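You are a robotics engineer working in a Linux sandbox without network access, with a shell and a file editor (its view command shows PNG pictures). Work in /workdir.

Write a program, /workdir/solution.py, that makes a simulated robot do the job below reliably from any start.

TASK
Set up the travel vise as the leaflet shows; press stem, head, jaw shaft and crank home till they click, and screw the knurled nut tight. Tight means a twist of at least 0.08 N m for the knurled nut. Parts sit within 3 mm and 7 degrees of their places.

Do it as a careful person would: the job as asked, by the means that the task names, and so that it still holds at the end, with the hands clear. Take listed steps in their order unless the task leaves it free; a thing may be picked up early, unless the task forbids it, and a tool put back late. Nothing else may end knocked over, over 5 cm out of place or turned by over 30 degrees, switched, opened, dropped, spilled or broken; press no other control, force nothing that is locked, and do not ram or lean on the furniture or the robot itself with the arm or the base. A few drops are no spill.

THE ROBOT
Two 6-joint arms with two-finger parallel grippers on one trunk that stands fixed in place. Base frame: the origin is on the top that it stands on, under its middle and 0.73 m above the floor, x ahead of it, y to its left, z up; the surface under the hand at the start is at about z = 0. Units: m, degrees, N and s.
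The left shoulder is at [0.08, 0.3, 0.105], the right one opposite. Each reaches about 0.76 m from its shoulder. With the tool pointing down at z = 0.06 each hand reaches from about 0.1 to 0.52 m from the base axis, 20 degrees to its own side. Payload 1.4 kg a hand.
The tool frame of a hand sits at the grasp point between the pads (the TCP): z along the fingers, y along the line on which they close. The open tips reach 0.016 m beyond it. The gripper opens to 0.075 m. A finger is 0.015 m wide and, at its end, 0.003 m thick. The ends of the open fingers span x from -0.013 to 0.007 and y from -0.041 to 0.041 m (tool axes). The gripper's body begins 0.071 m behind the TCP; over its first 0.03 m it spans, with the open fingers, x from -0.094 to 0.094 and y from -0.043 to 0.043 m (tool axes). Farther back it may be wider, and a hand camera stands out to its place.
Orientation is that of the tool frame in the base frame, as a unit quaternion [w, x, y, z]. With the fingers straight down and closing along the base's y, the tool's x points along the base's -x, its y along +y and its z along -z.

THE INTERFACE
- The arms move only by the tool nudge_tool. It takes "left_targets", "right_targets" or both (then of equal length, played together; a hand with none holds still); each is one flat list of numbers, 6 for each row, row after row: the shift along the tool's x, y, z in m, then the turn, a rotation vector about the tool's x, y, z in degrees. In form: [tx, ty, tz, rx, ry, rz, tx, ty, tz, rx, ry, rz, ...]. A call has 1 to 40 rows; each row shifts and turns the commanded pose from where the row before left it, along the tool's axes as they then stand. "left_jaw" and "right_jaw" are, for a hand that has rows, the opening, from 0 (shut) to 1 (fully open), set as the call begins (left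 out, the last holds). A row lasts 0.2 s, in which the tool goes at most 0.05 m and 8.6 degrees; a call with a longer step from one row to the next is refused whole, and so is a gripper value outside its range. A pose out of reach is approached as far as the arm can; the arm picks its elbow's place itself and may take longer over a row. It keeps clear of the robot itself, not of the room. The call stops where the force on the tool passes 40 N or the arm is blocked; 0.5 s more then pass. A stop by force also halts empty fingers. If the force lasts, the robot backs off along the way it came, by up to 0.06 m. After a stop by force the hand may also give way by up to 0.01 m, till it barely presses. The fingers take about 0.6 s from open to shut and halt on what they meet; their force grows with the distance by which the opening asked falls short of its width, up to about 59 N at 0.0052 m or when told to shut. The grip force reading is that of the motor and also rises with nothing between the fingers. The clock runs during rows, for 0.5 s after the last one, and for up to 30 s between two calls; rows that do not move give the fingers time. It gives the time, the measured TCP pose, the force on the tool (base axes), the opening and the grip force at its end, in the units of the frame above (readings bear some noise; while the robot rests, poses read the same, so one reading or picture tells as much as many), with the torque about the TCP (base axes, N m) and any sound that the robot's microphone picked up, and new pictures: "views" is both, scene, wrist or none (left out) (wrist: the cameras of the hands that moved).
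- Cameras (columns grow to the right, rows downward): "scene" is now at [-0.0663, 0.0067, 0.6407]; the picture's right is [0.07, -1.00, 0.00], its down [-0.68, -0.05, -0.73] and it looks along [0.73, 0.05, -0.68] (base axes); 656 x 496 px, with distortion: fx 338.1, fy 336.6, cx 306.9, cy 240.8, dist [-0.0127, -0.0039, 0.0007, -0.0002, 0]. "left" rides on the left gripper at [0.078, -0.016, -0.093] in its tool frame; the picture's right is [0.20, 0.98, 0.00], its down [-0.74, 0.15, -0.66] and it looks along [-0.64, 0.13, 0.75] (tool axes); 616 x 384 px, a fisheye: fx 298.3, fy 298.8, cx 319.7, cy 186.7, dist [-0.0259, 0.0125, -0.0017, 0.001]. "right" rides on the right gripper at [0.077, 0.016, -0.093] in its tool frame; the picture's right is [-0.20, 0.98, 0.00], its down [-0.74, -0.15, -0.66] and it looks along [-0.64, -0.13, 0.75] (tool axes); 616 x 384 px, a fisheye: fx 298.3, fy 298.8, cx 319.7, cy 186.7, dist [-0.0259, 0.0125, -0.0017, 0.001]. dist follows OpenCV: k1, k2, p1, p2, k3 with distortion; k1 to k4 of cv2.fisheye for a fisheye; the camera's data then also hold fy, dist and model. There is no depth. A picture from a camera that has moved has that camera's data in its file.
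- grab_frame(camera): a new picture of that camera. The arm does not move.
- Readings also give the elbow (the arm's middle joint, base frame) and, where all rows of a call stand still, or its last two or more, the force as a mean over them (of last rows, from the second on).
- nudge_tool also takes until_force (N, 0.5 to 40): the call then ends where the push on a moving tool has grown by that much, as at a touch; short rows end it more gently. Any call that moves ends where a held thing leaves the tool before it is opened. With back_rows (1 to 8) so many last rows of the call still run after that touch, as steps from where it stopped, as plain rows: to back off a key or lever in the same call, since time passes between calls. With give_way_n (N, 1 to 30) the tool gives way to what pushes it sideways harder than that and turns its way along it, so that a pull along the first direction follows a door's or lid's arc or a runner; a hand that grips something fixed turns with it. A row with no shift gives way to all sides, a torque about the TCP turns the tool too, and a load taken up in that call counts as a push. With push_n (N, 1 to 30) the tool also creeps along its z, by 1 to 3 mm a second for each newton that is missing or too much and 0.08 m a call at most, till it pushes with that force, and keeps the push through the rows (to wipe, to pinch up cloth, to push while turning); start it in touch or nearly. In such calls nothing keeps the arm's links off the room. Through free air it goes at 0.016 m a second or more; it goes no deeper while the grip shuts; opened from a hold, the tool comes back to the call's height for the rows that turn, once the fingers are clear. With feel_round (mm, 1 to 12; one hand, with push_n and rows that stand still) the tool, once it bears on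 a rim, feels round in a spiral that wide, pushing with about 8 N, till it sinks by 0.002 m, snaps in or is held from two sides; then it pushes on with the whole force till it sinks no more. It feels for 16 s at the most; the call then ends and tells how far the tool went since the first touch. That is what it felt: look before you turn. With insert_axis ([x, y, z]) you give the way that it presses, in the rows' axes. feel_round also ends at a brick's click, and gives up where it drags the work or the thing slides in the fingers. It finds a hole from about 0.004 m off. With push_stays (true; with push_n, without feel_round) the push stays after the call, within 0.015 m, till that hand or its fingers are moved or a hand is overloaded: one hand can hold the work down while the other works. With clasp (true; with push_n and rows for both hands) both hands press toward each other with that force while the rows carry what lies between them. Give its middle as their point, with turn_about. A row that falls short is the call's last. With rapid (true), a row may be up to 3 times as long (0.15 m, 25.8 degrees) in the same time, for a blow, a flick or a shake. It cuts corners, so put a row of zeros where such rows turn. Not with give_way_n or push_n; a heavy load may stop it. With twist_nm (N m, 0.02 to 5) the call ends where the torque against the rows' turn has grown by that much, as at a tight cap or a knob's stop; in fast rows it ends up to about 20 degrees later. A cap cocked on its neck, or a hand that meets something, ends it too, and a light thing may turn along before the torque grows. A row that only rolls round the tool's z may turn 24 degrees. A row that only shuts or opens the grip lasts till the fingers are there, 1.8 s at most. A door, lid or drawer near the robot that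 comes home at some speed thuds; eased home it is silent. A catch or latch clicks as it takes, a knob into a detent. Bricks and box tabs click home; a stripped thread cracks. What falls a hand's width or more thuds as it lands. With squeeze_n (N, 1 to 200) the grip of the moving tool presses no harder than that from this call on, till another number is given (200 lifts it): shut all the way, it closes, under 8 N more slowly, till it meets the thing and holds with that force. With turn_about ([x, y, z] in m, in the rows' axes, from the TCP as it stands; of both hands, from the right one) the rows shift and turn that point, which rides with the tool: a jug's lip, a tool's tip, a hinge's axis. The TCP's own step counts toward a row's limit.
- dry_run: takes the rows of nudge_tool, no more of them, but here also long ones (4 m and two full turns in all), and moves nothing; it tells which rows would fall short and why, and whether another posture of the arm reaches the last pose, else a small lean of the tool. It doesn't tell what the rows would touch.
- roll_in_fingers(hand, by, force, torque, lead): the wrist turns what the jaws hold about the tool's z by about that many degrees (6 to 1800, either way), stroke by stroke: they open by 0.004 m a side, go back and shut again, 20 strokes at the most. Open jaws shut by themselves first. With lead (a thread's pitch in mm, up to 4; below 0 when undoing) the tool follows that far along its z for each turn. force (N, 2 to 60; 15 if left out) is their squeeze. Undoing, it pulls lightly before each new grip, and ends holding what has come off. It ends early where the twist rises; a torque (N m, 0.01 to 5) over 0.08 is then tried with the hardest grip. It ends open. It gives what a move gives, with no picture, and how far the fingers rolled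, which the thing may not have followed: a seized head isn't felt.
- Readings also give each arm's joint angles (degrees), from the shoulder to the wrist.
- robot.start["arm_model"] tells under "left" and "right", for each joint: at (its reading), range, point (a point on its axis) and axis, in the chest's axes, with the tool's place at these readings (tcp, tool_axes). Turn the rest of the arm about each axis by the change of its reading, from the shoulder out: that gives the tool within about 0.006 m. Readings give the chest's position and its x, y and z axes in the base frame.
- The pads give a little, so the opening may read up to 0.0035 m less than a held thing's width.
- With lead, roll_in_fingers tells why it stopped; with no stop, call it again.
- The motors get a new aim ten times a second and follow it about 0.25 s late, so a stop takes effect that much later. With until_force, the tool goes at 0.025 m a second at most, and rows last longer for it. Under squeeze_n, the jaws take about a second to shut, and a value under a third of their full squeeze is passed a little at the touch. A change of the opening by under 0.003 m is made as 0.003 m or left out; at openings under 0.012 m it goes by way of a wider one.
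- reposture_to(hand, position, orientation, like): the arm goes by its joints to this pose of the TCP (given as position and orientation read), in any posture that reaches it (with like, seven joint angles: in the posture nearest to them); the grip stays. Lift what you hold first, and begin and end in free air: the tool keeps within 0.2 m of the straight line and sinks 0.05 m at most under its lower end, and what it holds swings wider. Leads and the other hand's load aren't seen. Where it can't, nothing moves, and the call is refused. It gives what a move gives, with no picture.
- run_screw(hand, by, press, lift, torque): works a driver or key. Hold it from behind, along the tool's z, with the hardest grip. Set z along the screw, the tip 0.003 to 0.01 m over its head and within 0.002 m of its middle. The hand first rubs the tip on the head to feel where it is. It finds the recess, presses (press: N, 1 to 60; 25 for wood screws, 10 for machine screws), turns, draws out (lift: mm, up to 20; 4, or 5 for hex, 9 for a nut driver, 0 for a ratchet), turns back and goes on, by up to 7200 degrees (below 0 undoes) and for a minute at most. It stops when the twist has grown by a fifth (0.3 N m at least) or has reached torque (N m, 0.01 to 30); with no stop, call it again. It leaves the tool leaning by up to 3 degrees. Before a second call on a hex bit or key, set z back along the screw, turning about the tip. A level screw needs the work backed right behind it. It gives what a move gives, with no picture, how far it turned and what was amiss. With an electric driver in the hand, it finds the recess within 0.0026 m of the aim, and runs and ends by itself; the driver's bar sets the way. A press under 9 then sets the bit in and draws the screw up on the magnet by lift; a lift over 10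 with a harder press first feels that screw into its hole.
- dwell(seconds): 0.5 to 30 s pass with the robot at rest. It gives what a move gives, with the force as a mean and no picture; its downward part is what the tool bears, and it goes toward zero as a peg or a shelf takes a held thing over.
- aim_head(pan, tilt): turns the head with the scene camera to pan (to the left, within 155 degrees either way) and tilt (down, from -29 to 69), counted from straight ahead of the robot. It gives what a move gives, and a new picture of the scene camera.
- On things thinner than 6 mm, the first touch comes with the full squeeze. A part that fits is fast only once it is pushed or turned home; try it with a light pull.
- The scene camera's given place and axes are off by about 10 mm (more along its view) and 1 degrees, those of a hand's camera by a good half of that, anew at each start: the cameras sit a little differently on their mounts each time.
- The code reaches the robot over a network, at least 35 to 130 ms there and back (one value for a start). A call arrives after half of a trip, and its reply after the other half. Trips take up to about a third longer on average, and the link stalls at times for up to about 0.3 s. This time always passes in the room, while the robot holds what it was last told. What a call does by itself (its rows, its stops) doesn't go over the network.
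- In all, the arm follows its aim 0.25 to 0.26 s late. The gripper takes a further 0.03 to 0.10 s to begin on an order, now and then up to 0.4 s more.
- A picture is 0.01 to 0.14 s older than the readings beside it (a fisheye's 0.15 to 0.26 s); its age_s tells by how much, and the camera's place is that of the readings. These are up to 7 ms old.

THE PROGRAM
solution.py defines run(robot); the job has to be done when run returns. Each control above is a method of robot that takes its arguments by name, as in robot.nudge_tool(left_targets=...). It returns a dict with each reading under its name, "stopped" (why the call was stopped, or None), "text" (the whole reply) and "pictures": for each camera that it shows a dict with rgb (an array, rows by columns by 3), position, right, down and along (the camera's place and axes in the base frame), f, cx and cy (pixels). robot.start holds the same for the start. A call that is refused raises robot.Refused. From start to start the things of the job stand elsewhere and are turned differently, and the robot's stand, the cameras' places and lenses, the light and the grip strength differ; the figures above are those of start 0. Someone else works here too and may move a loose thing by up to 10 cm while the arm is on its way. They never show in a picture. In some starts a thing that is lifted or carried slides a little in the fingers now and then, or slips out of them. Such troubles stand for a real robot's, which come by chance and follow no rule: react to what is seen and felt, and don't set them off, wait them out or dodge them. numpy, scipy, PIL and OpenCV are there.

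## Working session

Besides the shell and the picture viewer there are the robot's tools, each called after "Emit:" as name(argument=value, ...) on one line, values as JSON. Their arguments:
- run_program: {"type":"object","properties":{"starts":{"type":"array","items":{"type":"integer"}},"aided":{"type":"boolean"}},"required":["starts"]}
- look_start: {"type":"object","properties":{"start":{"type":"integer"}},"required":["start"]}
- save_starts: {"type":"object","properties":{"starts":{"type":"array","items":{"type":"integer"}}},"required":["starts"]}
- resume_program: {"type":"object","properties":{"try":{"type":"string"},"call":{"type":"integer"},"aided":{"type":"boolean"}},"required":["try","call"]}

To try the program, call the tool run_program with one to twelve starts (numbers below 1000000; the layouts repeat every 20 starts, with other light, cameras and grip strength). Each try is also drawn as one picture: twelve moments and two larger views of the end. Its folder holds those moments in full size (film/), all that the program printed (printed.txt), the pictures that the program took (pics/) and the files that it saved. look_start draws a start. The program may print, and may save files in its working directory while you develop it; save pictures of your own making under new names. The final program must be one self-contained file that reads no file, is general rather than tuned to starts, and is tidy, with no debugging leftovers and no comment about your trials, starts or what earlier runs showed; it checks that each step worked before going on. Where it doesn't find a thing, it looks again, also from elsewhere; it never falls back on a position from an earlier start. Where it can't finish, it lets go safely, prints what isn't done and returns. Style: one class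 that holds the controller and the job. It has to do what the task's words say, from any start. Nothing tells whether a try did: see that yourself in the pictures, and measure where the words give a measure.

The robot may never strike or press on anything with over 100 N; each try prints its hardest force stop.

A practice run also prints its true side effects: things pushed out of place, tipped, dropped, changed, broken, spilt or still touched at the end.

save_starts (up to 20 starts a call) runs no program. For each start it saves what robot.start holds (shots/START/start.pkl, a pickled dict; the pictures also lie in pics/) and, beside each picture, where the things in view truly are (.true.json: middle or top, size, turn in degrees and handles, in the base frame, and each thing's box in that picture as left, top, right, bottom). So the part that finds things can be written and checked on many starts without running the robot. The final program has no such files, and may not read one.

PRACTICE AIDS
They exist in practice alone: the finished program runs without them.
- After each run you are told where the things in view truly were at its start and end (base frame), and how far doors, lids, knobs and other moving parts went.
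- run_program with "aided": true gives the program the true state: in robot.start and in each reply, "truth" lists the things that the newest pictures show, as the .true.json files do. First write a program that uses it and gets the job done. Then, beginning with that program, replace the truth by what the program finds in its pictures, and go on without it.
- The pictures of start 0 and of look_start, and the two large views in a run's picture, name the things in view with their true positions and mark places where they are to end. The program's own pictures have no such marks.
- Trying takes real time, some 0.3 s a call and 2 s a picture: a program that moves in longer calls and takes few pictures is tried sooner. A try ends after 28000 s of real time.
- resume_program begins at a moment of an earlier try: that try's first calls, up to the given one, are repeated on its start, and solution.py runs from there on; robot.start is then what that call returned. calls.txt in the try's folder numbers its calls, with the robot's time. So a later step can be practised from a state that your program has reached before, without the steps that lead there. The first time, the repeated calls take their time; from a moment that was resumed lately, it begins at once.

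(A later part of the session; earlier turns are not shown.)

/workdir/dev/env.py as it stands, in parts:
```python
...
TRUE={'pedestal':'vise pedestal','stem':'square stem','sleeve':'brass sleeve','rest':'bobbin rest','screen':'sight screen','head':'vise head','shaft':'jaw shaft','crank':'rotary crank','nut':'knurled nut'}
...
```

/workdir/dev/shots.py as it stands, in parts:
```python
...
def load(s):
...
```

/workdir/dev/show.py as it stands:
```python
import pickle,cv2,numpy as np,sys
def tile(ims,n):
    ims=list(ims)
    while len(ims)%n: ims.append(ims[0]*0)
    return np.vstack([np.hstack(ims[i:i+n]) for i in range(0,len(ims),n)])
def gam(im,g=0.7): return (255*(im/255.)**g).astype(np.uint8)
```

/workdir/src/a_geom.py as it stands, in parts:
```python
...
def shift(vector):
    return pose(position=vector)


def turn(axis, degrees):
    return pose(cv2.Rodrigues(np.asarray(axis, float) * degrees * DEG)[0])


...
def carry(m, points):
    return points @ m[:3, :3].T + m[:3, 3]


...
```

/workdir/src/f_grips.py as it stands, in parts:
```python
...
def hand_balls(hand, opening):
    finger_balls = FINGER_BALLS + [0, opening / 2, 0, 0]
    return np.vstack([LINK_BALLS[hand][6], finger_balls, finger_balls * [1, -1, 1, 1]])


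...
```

```bash
cd /workdir; cat src/g_class.py
```

```text
# ---------------------------------------------------------------- the robot and the job

EYES = {'left': 'left eye', 'right': 'right eye', 'scene': 'scene eye'}
PLAY = np.radians([0.06, 0.1, 0.1, 0.15, 0.15, 0.15])
PARKED = {'left': np.radians([25, -25, 95, 75, 90, 0]), 'right': np.radians([-25, -25, 95, 75, 90, 0])}
SURE = 0.56


class ViseBuilder:
    """Keeps a filtered picture of the arms and the parts, plans and drives the arms, and does the job.
    A step that fails raises RuntimeError."""

    def __init__(self, robot):
        self.robot, self.now = robot, robot.start
        self.things, self.arms, self.slots = {}, {}, {}
        self.covariance = np.zeros((0, 0))
        self.random = np.random.default_rng(0)
        self.clutter, self.misleading, self.done = [], [], []
        for hand in HANDS:
            data = robot.start['arm_model'][hand]
            base = (np.array(robot.start['chest position']) + data['point'][0]) * [1, 1, 0]
            q = angles_for(base, self.tool_reading(hand))
            self.arms[hand] = Record(base=base, limits=np.radians(data['range'])[JOINTS].T, q=q, aim=q, trim=np.zeros(6),
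                                     offset=np.zeros(6), play=np.zeros(6), opening=WIDEST)
            self.reset((hand, 'offset'), np.diag(np.radians([0.5, 0.6, 0.7, 2.2, 2.2, 2.2]) ** 2))
            self.reset((hand, 'play'), np.diag(PLAY ** 2))
            mount = inverse(self.tool_reading(hand)) @ view_of(robot.start['pictures'][hand]).read
            self.attach(EYES[hand], hand, mount, spread(0.35, [3.5, 3.5, 7]))

    # ------------------------------------------------------------ what is known

    def tool_reading(self, hand):
        rotation = Rotation.from_quat(np.roll(self.now[hand + '_orientation'], -1)).as_matrix()
        return pose(rotation, self.now[hand + '_position'])

    def reset(self, key, covariance):
        """Gives six states of the filter a new covariance, tied to no others."""
        if key not in self.slots:
            self.slots[key] = slice(len(self.covariance), len(self.covariance) + 6)
            self.covariance = np.pad(self.covariance, (0, 6))
        slot = self.slots[key]
        self.covariance[slot], self.covariance[:, slot] = 0, 0
        self.covariance[slot, slot] = covariance

    def attach(self, name, parent, local, covariance, rough=False):
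        self.things[name] = Record(parent=parent, local=local, rough=rough)
        self.reset(name, covariance)

    def angles(self, hand):
        arm = self.arms[hand]
        return arm.q + arm.offset + arm.play

    def world(self, name):
        if name is None:
            return np.eye(4)
        if name in HANDS:
            return tool_at(self.arms[name].base, self.angles(name))
        return self.world(self.things[name].parent) @ self.things[name].local

    def sensitivity(self, name):
        """How the filter's states move a thing, as a twist in the base frame."""
        if name in self.things:
            rows = self.sensitivity(self.things[name].parent)
            rows[:, self.slots[name]] = adjoint(self.world(name))
            return rows
        rows = np.zeros((6, len(self.covariance)))
        if name in HANDS:
            for kind in ('offset', 'play'):
                rows[:, self.slots[name, kind]] = jacobian(self.arms[name].base, self.angles(name))
        return rows

    def relative(self, name, frame):
        """How the filter's states move a thing against a frame, as a twist in its own."""
        return adjoint(inverse(self.world(name))) @ (self.sensitivity(name) - self.sensitivity(frame))

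    def doubt(self, name, frame):
        rows = self.relative(name, frame)
        return rows @ self.covariance @ rows.T

    def absorb(self, name, eye, fit):
        """Takes a fit into the filter, trusting it no further than the models are exact."""
        rows = self.relative(name, eye)
        twist = to_twist(inverse(self.world(name)) @ self.world(eye) @ fit.place)
        middle = np.average(fit.seen.points, axis=0, weights=fit.seen.weights)
        toward = inverse(fit.place)[:3, 3] - middle
        distance, size = np.linalg.norm(toward), np.linalg.norm(fit.seen.points - middle, axis=1).mean()
        floor = spread(0.1 + 0.4 * MM * distance / size / DEG / 0.1, 0.8 * distance)
        floor[3:, 3:] += np.outer(toward, toward) * (0.002 + 0.15 * MM / size) ** 2
        floor = adjoint(shift(middle)) @ floor @ adjoint(shift(middle)).T
        soften = np.linalg.inv(np.eye(6) + fit.information @ floor)
        information, pull = soften @ fit.information, soften @ (fit.information @ twist + fit.pull)
        cross = self.covariance @ rows.T
        gain = cross @ np.linalg.inv(np.eye(6) + information @ rows @ cross)
        change = gain @ pull
        self.covariance -= gain @ information @ cross.T
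        self.covariance = (self.covariance + self.covariance.T) / 2
        for key, thing in self.things.items():
            thing.local = thing.local @ from_twist(change[self.slots[key]])
        for hand, arm in self.arms.items():
            arm.offset = arm.offset + change[self.slots[hand, 'offset']]
            arm.play = arm.play + change[self.slots[hand, 'play']]

    def lay(self, name, world, degrees, millimetres, rough=False):
        """Notes that a part rests on the table, in the stance that is nearest to a pose."""
        look = LOOKS[name]
        stance = max(look.stances + look.knocked, key=lambda stance: stance.pose[2, :3] @ world[2, :3])
        level = turn(Z, heading(world @ inverse(stance.pose))) @ stance.pose
        level[:2, 3] += (carry(world, look.anchor) - carry(level, look.anchor))[:2]
        lean = 0.2 if abs(stance.pose[2, 2]) > 0.99 or name == 'head' else 1.5
        covariance = table_spread(level, look.anchor, degrees, millimetres, lean)
        if stance.stand and stance.stand not in self.things:
            self.attach(stance.stand, None, level, covariance)
            self.attach(name, stance.stand, np.eye(4), spread(1, 0.5), rough)
        else:
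            self.attach(name, None, level, covariance, rough)

    def forget(self, name):
        del self.things[name]

    def held(self, hand):
        return next((name for name in LOOKS if name in self.things and self.things[name].parent == hand), None)

    def bodies(self):
        return [name for name in self.things if name not in EYES.values()]

    def shape(self, name):
        return MODELS[name.split()[0]]

    def arm_solids(self, hand):
        frames = chain(self.arms[hand].base, self.angles(hand))
        return [(solids, frames[k]) for k, solids in LINKS[hand].items()] + [
            (FINGERS[side], frames[6] @ shift(side * Y * self.arms[hand].opening / 2)) for side in (1, -1)]

    # ------------------------------------------------------------ seeing

    def picture(self, camera):
        return view_of(self.robot.grab_frame(camera=camera)['pictures'][camera])

    def screens(self, camera, target=None, eye=None):
        """All that may hide a thing from a camera."""
        back = inverse(self.world(EYES[camera]) if eye is None else eye)
        found = [screen_of(MAST, back, 5 * MM)] if camera == 'scene' else []
        for hand in HANDS:
            solids = self.arm_solids(hand)
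            if hand == camera:
                own = inverse(self.things[EYES[hand]].local) @ inverse(self.world(hand))
                found += [screen_of(s[:1] if s is LINKS[hand][6] else s, own @ at, 0.7 * MM) for s, at in solids[-3:]]
            else:
                found += [screen_of(s, back @ at, (6 if camera == 'scene' else 2) * MM) for s, at in solids]
        return found + [screen_of(self.shape(name).solids, back @ self.world(name),
                                  3 * MM if camera == 'scene' and target not in self.things else -0.3 * MM)
                        for name in self.bodies() if name != target]

    def track(self, view, camera, name):
        """Fits a known thing. True if it is there, False if it should show and doesn't, None if it is out of sight."""
        eye, shape, others = EYES[camera], self.shape(name), self.screens(camera, name)
        prior = inverse(self.world(eye)) @ self.world(name)
        seen = outline(view, shape, prior, others)
        if seen.weights.sum() < 50 or seen.share < 0.2:
            return None
        fits, looseness = [], [np.zeros((6, 6))]
        if self.things[name].parent in HANDS:
            looseness.append(spread(5, 3))
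        elif self.things[name].parent is None and name in LOOKS:
            looseness.append(table_spread(self.world(name), LOOKS[name].anchor, 8, 6, 0.2))
        for extra in looseness:
            covariance = self.doubt(name, eye) + extra + spread(0.3, 0.4)
            twist, _ = search(view, shape, prior, covariance, others, particles=600)
            fits.append((refine(view, shape, prior, covariance, twist, others), extra))
            if quality(fits[-1][0]) > 0.78:
                break
        fit, extra = fits[-1] if quality(fits[-1][0]) > max(quality(fits[0][0]) + 0.06, SURE + 0.04) else fits[0]
        if quality(fit) < SURE:
            return False if seen.share > 0.5 else None
        self.covariance[self.slots[name], self.slots[name]] += extra
        self.absorb(name, eye, fit)
        return True

    def look(self, camera, *first, view=None):
        """Takes a picture and fits all that is known and near. Gives the picture, with what was seen in it."""
        view = view or self.picture(camera)
        eye = self.world(EYES[camera])[:3, 3]
        near = [name for name in self.bodies() if name.split()[0] != 'leaflet' and not self.things[name].rough
                and (camera == 'scene' or np.linalg.norm(self.world(name)[:3, 3] - eye) < 0.3)]
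        near.sort(key=lambda name: -self.shape(name).radius)
        view.seen = {name: self.track(view, camera, name) for name in dict.fromkeys([*first, *near])}
        return view

    def calibrate(self, hand):
        """Finds how the hand's camera sits from how it sees the open fingers."""
        view, eye = view_of(self.robot.start['pictures'][hand]), EYES[hand]
        shape, prior = open_fingers(self.now[hand + '_gripper_width']), inverse(self.things[eye].local)
        covariance = self.doubt(hand, eye)
        fit = refine(view, shape, prior, covariance, search(view, shape, prior, covariance, particles=2500)[0])
        if quality(fit) > SURE:
            self.absorb(hand, eye, fit)

    def spot(self, view, camera, name, around=None, reach=1.0, knocked=False):
        """Looks for a part all over a picture, or around a place, and notes where it is."""
        def wanted(points):
            chosen = in_region(points) if around is None else np.linalg.norm(points - around[:2], axis=1) < reach
            for place in [place for wrong, place in self.misleading if wrong == name]:
                chosen &= np.linalg.norm(points - place[:2], axis=1) > 0.025
            return chosen
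        look, eye = LOOKS[name], EYES[camera]
        stances = [stance for stance in look.stances if stance.stand not in self.things] + knocked * look.knocked
        fits = detect(view, self.world(eye), look, stances, self.screens(camera, name), wanted, 12 if knocked else 8)
        if not fits or fits[0].worth < (0.5 if camera == 'scene' else SURE):
            return False
        fit = fits[0]
        self.lay(name, fit.world, 20, 30, rough=np.linalg.norm(fit.place[:3, 3]) > 0.27)
        self.absorb(name, eye, fit)
        return True

    def overview(self):
        """Parks the arms and finds the leaflets and the parts from above."""
        for hand in HANDS:
            self.calibrate(hand)
        rise = {hand: [arm.q, arm.q + np.radians([0, -15, 0, 0, 0, 0]), PARKED[hand]] for hand, arm in self.arms.items()}
        self.drive({hand: self.rows_along(hand, path) for hand, path in rise.items()})
        view = view_of(self.robot.aim_head(pan=0, tilt=52)['pictures']['scene'])
        self.attach(EYES['scene'], None, view.read, spread(0.5, [5, 5, 10]))
        for k, fit in enumerate(find_leaflets(view, view.read, self.screens('scene'))):
            world = view.read @ fit.place
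            level = shift(world[:3, 3] * [1, 1, 0]) @ turn(Z, heading(world))
            self.attach(f'leaflet {k}', None, level, spread([0.2, 0.5, 3], [30, 30, 1]))
            self.absorb(f'leaflet {k}', EYES['scene'], fit)
        for name in LOOKS:
            self.spot(view, 'scene', name)

    # ------------------------------------------------------------ driving

    def drive(self, paths, **options):
        """Sends the arms through commanded joint angles, one row for each."""
        count = max(map(len, paths.values()))
        for first in range(0, count, 40):
            rows = {}
            for hand, path in paths.items():
                arm = self.arms[hand]
                part = np.array([arm.aim] + [path[min(k, len(path) - 1)] for k in range(first, min(first + 40, count))])
                tools = tool_at(arm.base, part)
                twists = np.array([to_twist(inverse(a) @ b) for a, b in zip(tools, tools[1:])])
                rows[hand + '_targets'] = np.c_[twists[:, 3:], twists[:, :3] / DEG].ravel().tolist()
                arm.aim = part[-1]
            self.note(self.robot.nudge_tool(**rows, **options))
            if self.now['stopped'] or 'out of reach' in self.now['text']:
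                for hand in paths:
                    self.arms[hand].aim, self.arms[hand].trim = self.arms[hand].q, np.zeros(6)
                raise RuntimeError(self.now['stopped'] or 'a pose was out of reach')

    def note(self, reply):
        """Takes in the readings. The joints' play is drawn anew as far as they have moved."""
        self.now = reply
        for hand, arm in self.arms.items():
            q, slot = angles_for(arm.base, self.tool_reading(hand)), self.slots[hand, 'play']
            kept = np.exp(-np.abs(q - arm.q).max() / (12 * DEG))
            self.covariance[slot] *= kept
            self.covariance[:, slot] *= kept
            self.covariance[slot, slot] += (1 - kept ** 2) * np.diag(PLAY ** 2)
            arm.q, arm.play, arm.opening = q, arm.play * kept, reply[hand + '_gripper_width']
        for name in self.bodies():
            self.covariance[self.slots[name], self.slots[name]] += spread(0.02, 0.02)

    def rows_along(self, hand, corners, pace=1.0):
        """Rows through corners in joint space, slow at the ends of each stretch."""
        rows = []
        for a, b in zip(corners, corners[1:]):
            tools = tool_at(self.arms[hand].base, np.linspace(a, b, 21))
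            steps = np.array([gap(s, t) for s, t in zip(tools, tools[1:])]).max(0) * 20
            count = int(max(steps[0] / 0.045, steps[1] / 8, np.abs(b - a).max() / (10 * DEG)) / pace * 1.3) + 2
            t = np.arange(1, count + 1) / count
            rows += list(a + np.outer(t - 0.28 * np.sin(2 * np.pi * t) / (2 * np.pi), b - a)) + [b]
        return rows

    def command_for(self, hand, tool):
        arm = self.arms[hand]
        return angles_for(arm.base, tool) - arm.offset - arm.play + arm.trim

    def line(self, hand, tool, step=0.012):
        """Rows that take the tool straight to a pose."""
        arm = self.arms[hand]
        start, end = tool_at(arm.base, np.array([arm.aim, self.command_for(hand, tool)]))
        twist = to_twist(inverse(start) @ end)
        count = int(max(np.linalg.norm(twist[3:]) / step, np.linalg.norm(twist[:3]) / (5 * DEG))) + 1
        return angles_for(arm.base, np.array([start @ from_twist(twist * (k + 1) / count) for k in range(count)]))

    def glide(self, hand, tool, step=0.012, gain=0.5):
        """Goes straight to a pose, and trims the next command by a share of the miss. Gives the miss, as a twist."""
        arm = self.arms[hand]
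        self.drive({hand: self.line(hand, tool, step)})
        arm.trim = arm.trim + gain * (angles_for(arm.base, tool) - self.angles(hand))
        return to_twist(inverse(tool) @ self.world(hand))

    def settle(self, hand, tool, within=0.8 * MM, tries=6):
        for k in range(tries):
            miss = self.glide(hand, tool, gain=0.7 if k < 2 else 0.5)
            if np.linalg.norm(miss[3:]) < within and np.linalg.norm(miss[:3]) < 700 * within * DEG:
                return

    def set_jaw(self, hand, opening, **options):
        self.drive({hand: [self.arms[hand].aim]}, **{hand + '_jaw': min(opening / WIDEST, 1.0)}, **options)

    # ------------------------------------------------------------ planning

    def obstacles(self, hand, skip=()):
        """Solids that an arm has to keep clear of, each with its pose and an extra margin."""
        found = [(self.shape(name).solids, self.world(name), 6 * MM if self.things[name].rough or ' ' in name else 0)
                 for name in self.bodies() if name not in skip and self.things[name].parent != hand]
        other = other_hand(hand)
        if other not in skip:
            found += [(solids, place, 4 * MM) for solids, place in self.arm_solids(other)]
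        return found + [(MAST, np.eye(4), 10 * MM)]

    def clearance(self, hand, q, opening, obstacles, load=None):
        """How far an arm stays from the table, the obstacles and itself, for each of a stack of joint angles.
        A load is a part's name and its pose in the hand."""
        frames = chain(self.arms[hand].base, q)
        sets = {**LINK_BALLS[hand], 6: hand_balls(hand, opening)}
        if load:
            sets[6] = np.vstack([sets[6], np.c_[carry(load[1], LOAD_BALLS[load[0]][:, :3]), LOAD_BALLS[load[0]][:, 3]]])
        spheres = {k: np.concatenate([b[:, :3] @ frames[:, k, :3, :3].transpose(0, 2, 1) + frames[:, k, None, :3, 3],
                                      np.broadcast_to(b[:, 3:], (len(q), len(b), 1))], -1) for k, b in sets.items()}
        moving = np.concatenate([spheres[k] for k in (1, 2, 3, 6)], 1)
        least = (moving[..., 2] - moving[..., 3]).min(1)
        low, high = (moving[..., :3] - moving[..., 3:]).min((0, 1)), (moving[..., :3] + moving[..., 3:]).max((0, 1))
        for solids, place, margin in obstacles:
            corners = carry(place, np.vstack([s.corners for s in solids]))
            near = ((moving[..., :3] > corners.min(0) - moving[..., 3:] - 0.04)
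                    & (moving[..., :3] < corners.max(0) + moving[..., 3:] + 0.04)).all(-1)
            if near.any():
                apart = distance_to(solids, place, moving[near][:, None], 0.04) - margin
                np.minimum.at(least, np.nonzero(near)[0], apart)
        for k in (0, 1):
            own = (spheres[6][..., :3] - frames[:, k, None, :3, 3]) @ frames[:, k, :3, :3]
            apart = distance_to(LINKS[hand][k], np.eye(4), np.concatenate([own, spheres[6][..., 3:]], -1), 0.05)
            least = np.minimum(least, apart - 10 * MM)
        return np.minimum(least, 0.03)

    def strain(self, hand, tools):
        """A cost for each of a stack of tool poses: it grows near the joints' ends and where the hand's body is low."""
        arm = self.arms[hand]
        q = angles_for(arm.base, tools) - arm.offset
        room = np.minimum(q - arm.limits[0], arm.limits[1] - q) / DEG
        room[..., 2] = np.minimum(room[..., 2], q[..., 2] / DEG - 22)
        corners = np.vstack([s.corners for s in LINKS[hand][6]])
        lowest = (tools[..., 2, :3] @ corners.T).min(-1) + tools[..., 2, 3]
        cost = (ramp(room, 22, 0) ** 2).sum(-1) + 1.5 * ramp(lowest, 0.055, 0.01)
        return np.where((room.min(-1) > 2.5) & (lowest > 0.012), cost, np.inf)

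    def load(self, hand):
        name = self.held(hand)
        return name and (name, self.things[name].local)

    def route(self, hand, goal, opening):
        """Corners in joint space of a clear way to the goal: straight if it can be, else by raised places."""
        arm, obstacles, load = self.arms[hand], self.obstacles(hand) + self.clutter, self.load(hand)
        ends = np.array([self.angles(hand), goal])
        places, rooms = tool_at(arm.base, ends)[:, :3, 3], self.clearance(hand, ends, opening, obstacles, load)
        known = {}

        def clear(a, b):
            key = a.tobytes(), b.tobytes()
            if key not in known:
                q = np.linspace(a, b, int(np.abs(b - a).max() / (3 * DEG)) + 4)
                away = np.linalg.norm(tool_at(arm.base, q)[:, None, :3, 3] - places, axis=2)
                needed = np.minimum((rooms - 2 * MM + 0.15 * away).min(1), 0.016)
                known[key] = all((self.clearance(hand, q[k::3], opening, obstacles, load) >= needed[k::3]).all()
                                 for k in range(3))
            return known[key]

        def raised(q):
            tool = tool_at(arm.base, q)
            tools = np.array([shift(up * Z) @ tool @ shift(-back * Z)
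                              for up, back in ((0.04, 0), (0, 0.05), (0.09, 0), (0, 0.11), (0.07, 0.06), (0.16, 0))])
            options = list(np.clip(angles_for(arm.base, tools), arm.limits[0] + 4 * DEG, arm.limits[1] - 4 * DEG))
            options += [q + np.radians([0, -k, 0, 0, 0, 0]) for k in (15, 30)]
            return [option for option in options if (option > arm.limits[0]).all() and (option < arm.limits[1]).all()]

        def length(path):
            return sum(np.abs((b - a) * [1, 1, 1, 0.6, 0.6, 0.4]).max() + 0.15 for a, b in zip(path, path[1:]))

        middles = ends.mean(0) + self.random.normal(size=(25, 6)) * np.radians([25, 20, 25, 30, 20, 30])
        middles = [q for q in middles if np.isfinite(self.strain(hand, tool_at(arm.base, q)))] + [PARKED[hand]]
        paths = [[ends[0], *outs, *mids, *ins, goal] for outs in [[]] + [[q] for q in raised(ends[0])]
                 for ins in [[]] + [[q] for q in raised(goal)] for mids in [[]] + [[q] for q in middles]]
        for path in sorted(paths, key=length):
            legs = list(zip(path, path[1:]))
            if all(clear(a, b) for a, b in [legs[0], legs[-1], *legs]):
                return path
        return None

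    def travel(self, hand, goal, opening=None):
        """Takes an arm to joint angles, or its tool to a pose; parks the other arm if that is in the way."""
        arm = self.arms[hand]
        goal = angles_for(arm.base, goal) if goal.ndim == 2 else goal
        widest = max(arm.opening, opening or 0)
        path = self.route(hand, goal, widest)
        if path is None and goal is not PARKED[hand] and not self.held(other_hand(hand)):
            self.park(other_hand(hand))
            path = self.route(hand, goal, widest)
        if path is None:
            raise RuntimeError(f'the {hand} arm found no clear way')
        corners = [arm.aim] + [np.clip(q - arm.offset + arm.trim, *(arm.limits + [[DEG], [-DEG]])) for q in path[1:]]
        jaw = {} if opening is None else {hand + '_jaw': min(opening / WIDEST, 1.0)}
        self.drive({hand: self.rows_along(hand, corners, 0.6 if self.held(hand) else 0.9)}, **jaw)

    def park(self, hand):
        if np.abs(self.angles(hand) - PARKED[hand]).max() > 8 * DEG:
            self.travel(hand, PARKED[hand])
```

```bash
cd /workdir; cat dev/hooks.py dev/env.py dev/shots.py solution.py; ls runs runs/009_start0 runs/009_start0/pics; cat runs/009_start0/log.txt
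```

```text
"""dev wrappers: logging, overlays, checkpoints"""
exec(open("/workdir/dev/env.py").read())
import os
def fmt(t): return np.round(np.asarray(t)*np.r_[[57.3]*3,[1000]*3],1).tolist()
LOG=[None]
def log(*a):
    if LOG[0] is None: LOG[0]=open('log.txt','a')
    print(*a,file=LOG[0],flush=True)
class Spy:
    def __init__(s,r,n=0): s.r=r; s.n=n; s.start=r.start; s.Refused=r.Refused; s.truth=r.start.get('truth'); s.t=0
    def __getattr__(s,k):
        f=getattr(s.r,k)
        def g(**kw):
            rep=f(**kw)
            if k!='dry_run' or True: s.n+=1
            if rep.get('truth') and rep.get('pictures'): s.truth=rep['truth']
            s.t=rep.get('t',s.t)
            extra=[l for l in rep['text'].split('\n') if any(w in l.lower() for w in('sound','click','thud','reach','stopp','slip','roll','crack','heard','left the'))]
            if extra or rep.get('stopped'): log('   #',s.n,k,rep.get('stopped'),' | '.join(extra)[:400])
            return rep
        return g
class Dev(ViseBuilder):
    npic=0
    def picture(s,c):
        v=super().picture(c); v.n=s.robot.n; return v
    def absorb(s,name,eye,fit):
        s.fits=getattr(s,'fits',{}); tw=to_twist(inverse(s.world(name))@s.world(eye)@fit.place); s.fits[name]=f"{name[:4]} {fit.edges:.2f}/{fit.score:.2f} d{np.linalg.norm(tw[3:])*1000:.1f},{np.linalg.norm(tw[:3])*57.3:.1f}"
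        super().absorb(name,eye,fit)
    def snap(s,view,camera,tag=''):
        im=cv2.resize(gam(view.rgb[...,::-1],.8),None,fx=2,fy=2,interpolation=cv2.INTER_CUBIC); back=inverse(s.world(EYES[camera]))
        for n in s.bodies():
            o=outline(view,s.shape(n),back@s.world(n),s.screens(camera,n)); st=getattr(view,'seen',{}).get(n)
            for p in o.pixels: cv2.circle(im,tuple(np.rint((p*2+.5)*16).astype(int)),10,{True:(0,255,0),False:(0,0,255),None:(255,0,255)}[st],-1,cv2.LINE_AA,4)
        if view.fisheye: im=im[::-1,::-1]
        cv2.imwrite(f'o{s.robot.n:03d}_{camera}{tag}.jpg',im)
    def look(s,camera,*a,**k):
        s.fits={}; t=time.time(); v=super().look(camera,*a,**k)
        log(' look',s.robot.n,camera,'; '.join(s.fits.values()),'MISS' if False in v.seen.values() else '',[n for n,x in v.seen.items() if x is False] or '',f'{time.time()-t:.1f}s'); s.snap(v,camera); return v
    def spot(s,view,camera,name,*a,**k):
        s.fits={}; t=time.time(); r=super().spot(view,camera,name,*a,**k)
        log(' spot',s.robot.n,camera,name,r,s.fits.get(name),s.versus(name),f'{time.time()-t:.1f}s')
        if name=='nut' or camera!='scene': s.snap(view,camera,'s')
        return r
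    def versus(s,name):
        if name not in s.things: return ''
        W=s.world(name); c=carry(W,MODELS[name].middle)*1000; out=f'at {np.round(c,1).tolist()} yaw {heading(W):.1f}'
        for t in s.robot.truth or []:
            if t['name']==TRUE.get(name): out+=f" err {np.round(c-np.array(t['centre'])*1000,1).tolist()} tyaw {t['yaw']} tilt {t['tilt']}"
        return out
    def route(s,hand,goal,o):
        t=time.time(); p=super().route(hand,goal,o)
        if p is None or time.time()-t>2: log(' route',hand,p and len(p),f'{time.time()-t:.1f}s')
        return p
    def save(s,tag):
        d={k:v for k,v in s.__dict__.items() if k!='robot'}; d['now']={k:v for k,v in s.now.items() if k!='pictures'}
        pickle.dump((s.robot.n,d),open(f'state_{tag}.pkl','wb')); log('== checkpoint',tag,'call',s.robot.n,'t',s.robot.t,'offs',[np.round(a.offset/DEG,1).tolist() for a in s.arms.values()])
def begin(robot,state=None):
    if state is None: return Dev(Spy(robot))
    n,d=pickle.load(open(state,'rb')); j=Dev.__new__(Dev); j.__dict__.update(d); j.robot=Spy(robot,n); return j
import os; os.environ["OMP_NUM_THREADS"]=os.environ["OPENBLAS_NUM_THREADS"]="1"
import sys,pickle,json,time,glob; sys.path.insert(0,'/workdir/dev')
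from show import tile,gam
for f in sorted(glob.glob('/workdir/src/[a-y]_*.py')): exec(compile(open(f).read(),f,'exec'))
np.set_printoptions(precision=2,suppress=True,linewidth=170)
def overlay(view,items,zoom=4,pad=12,size=None,g=.75,others=()):
    S=[outline(view,s,p,others) for s,p in items]; px=np.vstack([s.pixels for s in S])
    if len(px)==0: return np.zeros((size[1],size[0],3),np.uint8) if size else None
    lo=px.min(0)-pad;hi=px.max(0)+pad
    if size: zoom=min(size[0]/(hi-lo)[0],size[1]/(hi-lo)[1],8); wh=np.array(size)
    else: wh=((hi-lo)*zoom).astype(int)
    c=(lo+hi)/2; sg=-1 if view.fisheye else 1
    A=np.c_[np.eye(2)*zoom*sg,wh/2-c*zoom*sg]
    im=cv2.warpAffine(gam(view.rgb[...,::-1],g),A,tuple(int(x) for x in wh),flags=cv2.INTER_CUBIC)
    for s in S:
        for p,o in zip(s.pixels,s.outer): cv2.circle(im,tuple(np.rint((A@np.r_[p,1])*16).astype(int)),14,(0,255,0) if o else (255,0,255),-1,cv2.LINE_AA,4)
    return im
TRUE={'pedestal':'vise pedestal','stem':'square stem','sleeve':'brass sleeve','rest':'bobbin rest','screen':'sight screen','head':'vise head','shaft':'jaw shaft','crank':'rotary crank','nut':'knurled nut'}
def true_pose(n,t):
    R=turn(Z,t['yaw'])
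    if n=='head': R=R@turn(Z,180)@turn(X,-90)
    if n=='shaft': R=R@turn(Z,180)
    if n=='crank': R=R@turn(Z,90)@turn(X,-90)@turn(X,7.1)
    return shift(t['centre'])@R@shift(-MODELS[n].middle)
from env import *
def load(s):
    st=pickle.load(open(f'/workdir/shots/{s}/start.pkl','rb')); T={}
    for c in('scene','left','right'):
        for t in json.load(open(f'/workdir/shots/{s}/pics/000_{c}.true.json'))['things']: T[t['name']]=t
    W={n:true_pose(n,T[k]) for n,k in TRUE.items() if k in T}
    if 'stem' in W: W['holder']=W['stem']
    if 'shaft' in W: W['cradle']=W['shaft']
    return st,W
import sys; sys.path.insert(0,'/workdir/dev')
from hooks import *
def run(robot):
    j=begin(robot); j.overview(); j.save('overview')
    for h in HANDS: j.look(h)
    print(open('log.txt').read())
runs:
002_start1
003_start0
004_start0
005_start0
005_start15
005_start7
005_start8
006_start0
007_start0
008_start0
009_start0

runs/009_start0:
calls.txt
film
film.png
log.txt
o002_scenes.jpg
o003_left.jpg
o004_right.jpg
pics
printed.txt
solution.py
state_overview.pkl

runs/009_start0/pics:
000_left.json
000_left.png
000_right.json
000_right.png
000_scene.json
000_scene.png
002_scene.json
002_scene.png
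003_left.json
003_left.png
005_right.json
005_right.png
 spot 2 scene pedestal True pede 0.81/0.87 d0.9,1.3 at [453.7, -29.1, 16.0] yaw -177.9 err [-4.3, -10.1, -0.0] tyaw -177.0 tilt 0 0.8s
 spot 2 scene screen True scre 0.46/0.71 d0.3,0.5 at [446.5, -239.7, 32.6] yaw 127.9 err [-3.5, -9.7, -0.4] tyaw 129.0 tilt 0 0.2s
 spot 2 scene rest True rest 0.70/0.80 d0.3,0.1 at [289.5, 127.1, 22.0] yaw 70.2 err [-2.5, -9.9, -1.0] tyaw 70.0 tilt 0 0.7s
 spot 2 scene shaft True shaf 0.58/0.75 d0.0,0.9 at [302.8, -39.2, 24.0] yaw -92.3 err [-2.2, -9.2, 0.0] tyaw 90.0 tilt 90 2.1s
 spot 2 scene stem True stem 0.59/0.79 d2.8,1.8 at [479.9, 157.5, 60.0] yaw -87.9 err [-5.1, -12.5, -0.0] tyaw -90.0 tilt 0 0.3s
 spot 2 scene head True head 0.65/0.82 d0.2,0.4 at [341.1, -195.3, 11.0] yaw 85.9 err [-3.9, -9.3, -0.0] tyaw -93.0 tilt 90 4.8s
 spot 2 scene crank True cran 0.72/0.76 d0.3,0.1 at [414.4, 197.0, 8.1] yaw -140.4 err [-6.6, -14.0, 0.1] tyaw 131.0 tilt 90 2.7s
 spot 2 scene sleeve True slee 0.76/0.82 d0.1,0.2 at [461.1, 67.8, 18.0] yaw 54.7 err [-5.9, -11.2, -0.0] tyaw -114.0 tilt 0 0.4s
 spot 2 scene nut True nut 0.89/0.83 d0.1,0.1 at [368.0, -129.3, 6.8] yaw 0.7 err [-5.0, -9.3, -0.2] tyaw -169.0 tilt 0 0.2s
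== checkpoint overview call 2 t 4.7 offs [[0.0, 0.0, 0.0, 0.0, 0.0, 0.0], [0.0, 0.0, 0.0, 0.0, 0.0, 0.0]]
 look 3 left    3.3s
 look 4 right    0.7s
```

View /workdir/start0/pics/000_scene.png

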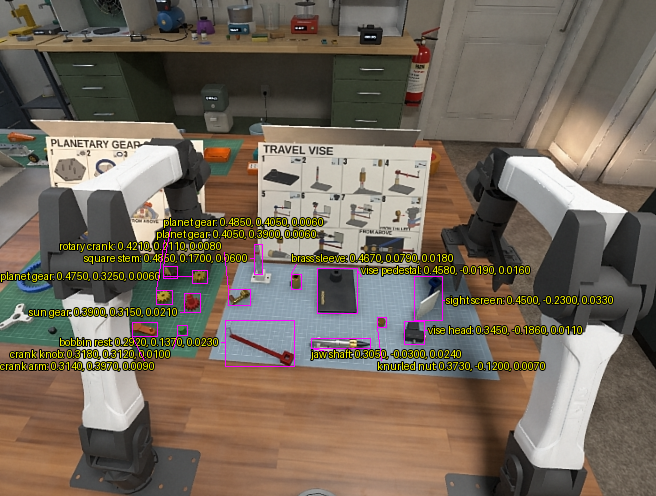

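View /workdir/runs/009_start0/o002_scenes.jpg

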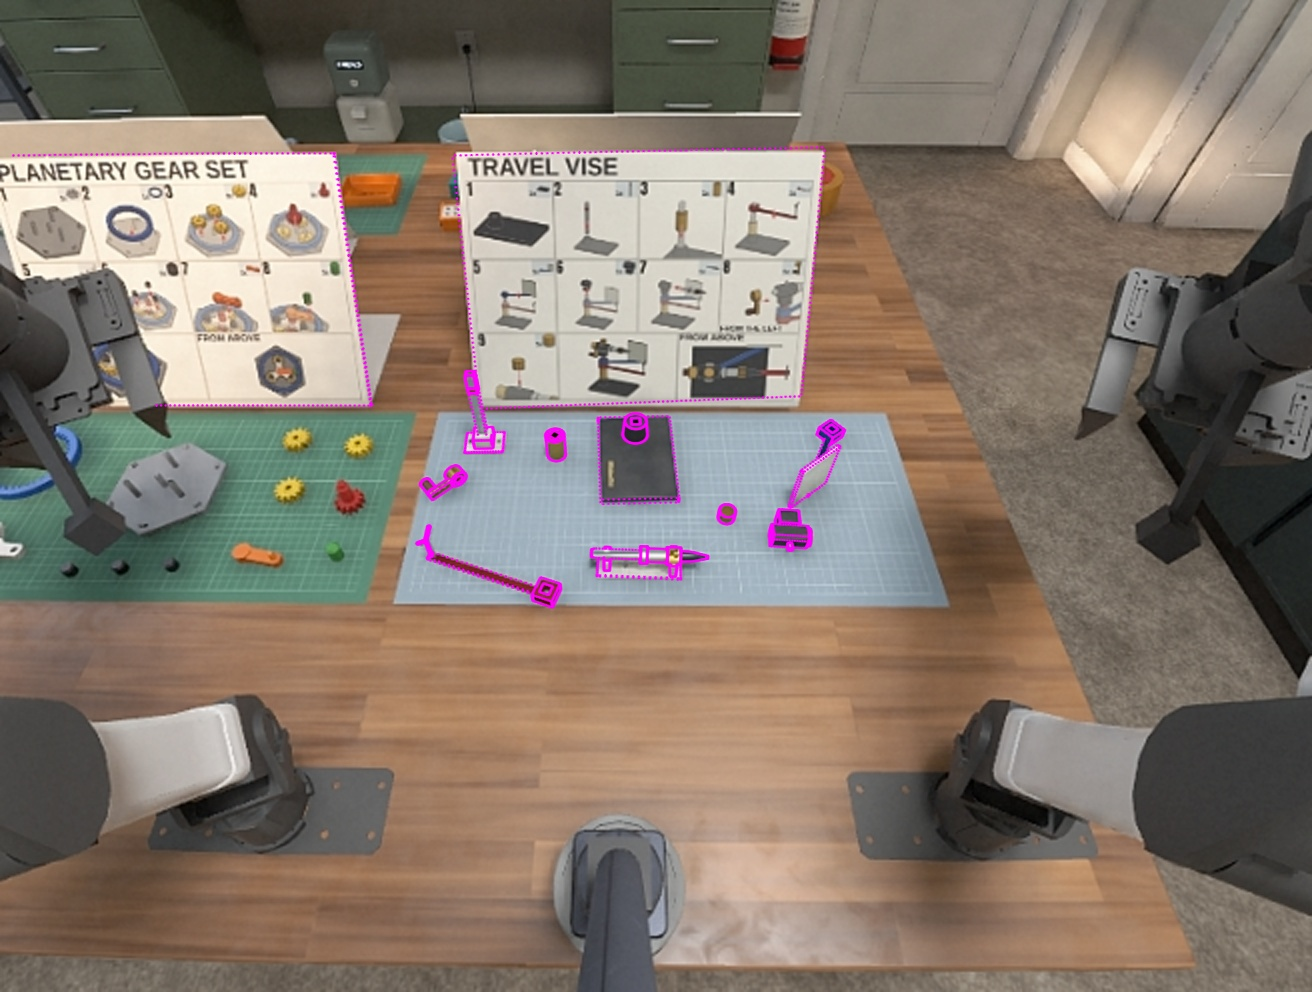

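View /workdir/runs/009_start0/o003_left.jpg

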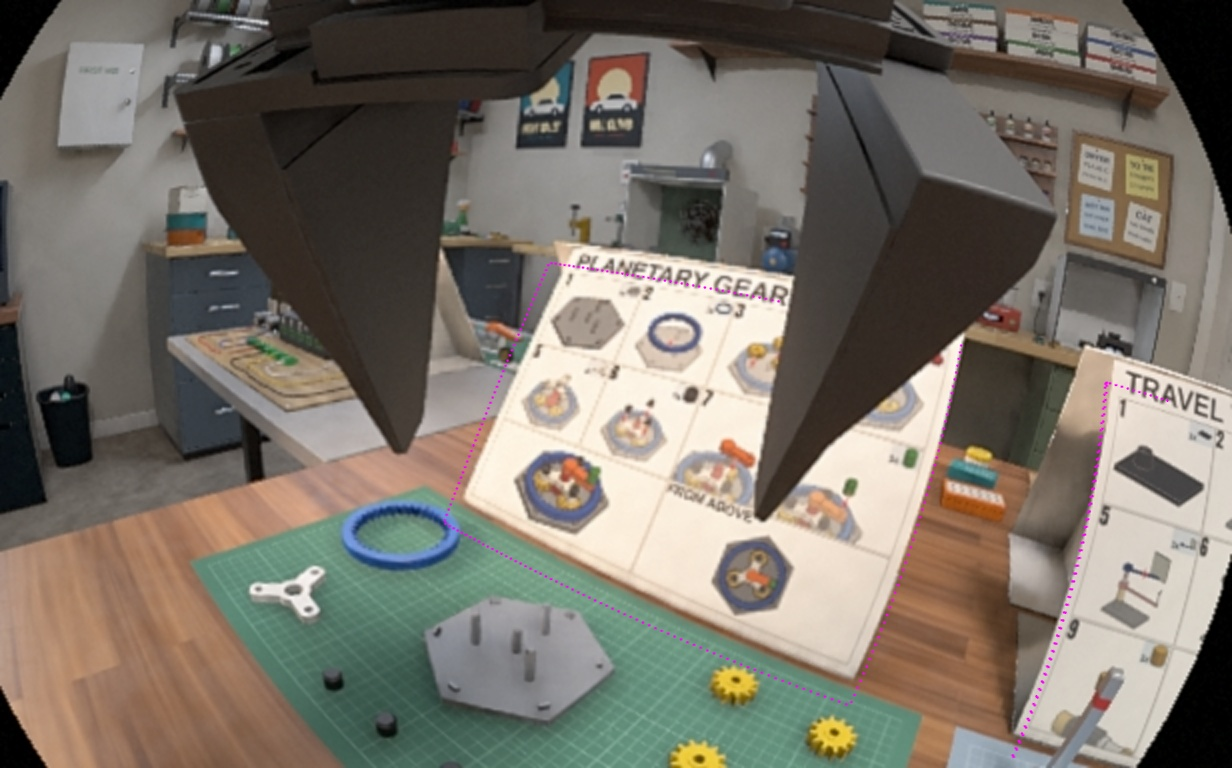

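```bash
cd /workdir/dev; cat > t10.py <<'E'
from shots import *
st,W=load(0)
print(np.array(st['arm_model']['left']['range'])[JOINTS].tolist(), np.array(st['arm_model']['right']['range'])[JOINTS].tolist())
print({n:len(g.poses) for n,g in GRIPS.items()}, {n:len(b) for n,b in LOAD_BALLS.items()}, len(hand_balls('left',.03)))
tiles=[]
COL=[(60,60,60),(40,160,200),(40,40,200),(200,80,40),(150,150,150),(230,230,230),(30,70,120)]
for s in range(20):
    st,W=load(s); im=np.full((290,480,3),200,np.uint8)
    P=lambda p:np.c_[240-p[:,1]*450,285-p[:,0]*450].astype(np.int32)
    T={}
    for c in('scene','left','right'):
        for t in json.load(open(f'/workdir/shots/{s}/pics/000_{c}.true.json'))['things']: T[t['name']]=t
    for k,t in T.items():
        if k not in TRUE.values(): cv2.circle(im,tuple(P(np.array([t['centre']]))[0]),int(max(t['size'][:2])*225),(0,150,0),1)
    for n,w in W.items():
        for so in MODELS[n].solids: cv2.fillConvexPoly(im,cv2.convexHull(P(carry(w,so.corners))),COL[so.colour])
    site=shift([.17,-.04,0])@turn(Z,-90)
    cv2.polylines(im,[cv2.convexHull(P(carry(site,MODELS['pedestal'].corners)))],True,(255,0,255))
    for y in(.3,-.3): cv2.circle(im,tuple(P(np.array([[.06,y]]))[0]),22,(0,0,0),1)
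    cv2.putText(im,f"{s} h{T.get('vise head',{}).get('tilt')} c{T.get('rotary crank',{}).get('tilt')} miss {[n for n in TRUE if n not in W]}",(3,14),0,.45,(0,0,0))
    im[-1]=0; im[:,-1]=0
    tiles.append(im)
cv2.imwrite('/workdir/v/lay.png',np.vstack([np.hstack(tiles[i:i+4]) for i in range(0,20,4)]))
E
python t10.py
```

```text
[[-148.0, 173.0], [-88.0, 118.0], [2.0, 175.0], [-88.0, 88.0], [2.0, 178.0], [-118.0, 118.0]] [[-148.0, 173.0], [-88.0, 118.0], [2.0, 175.0], [-88.0, 88.0], [2.0, 178.0], [-118.0, 118.0]]
{'pedestal': 408, 'stem': 288, 'sleeve': 864, 'rest': 144, 'screen': 168, 'head': 144, 'shaft': 83, 'crank': 212, 'nut': 864} {'pedestal': 75, 'screen': 189, 'rest': 102, 'shaft': 49, 'stem': 67, 'head': 65, 'crank': 51, 'sleeve': 22, 'nut': 16} 220
```

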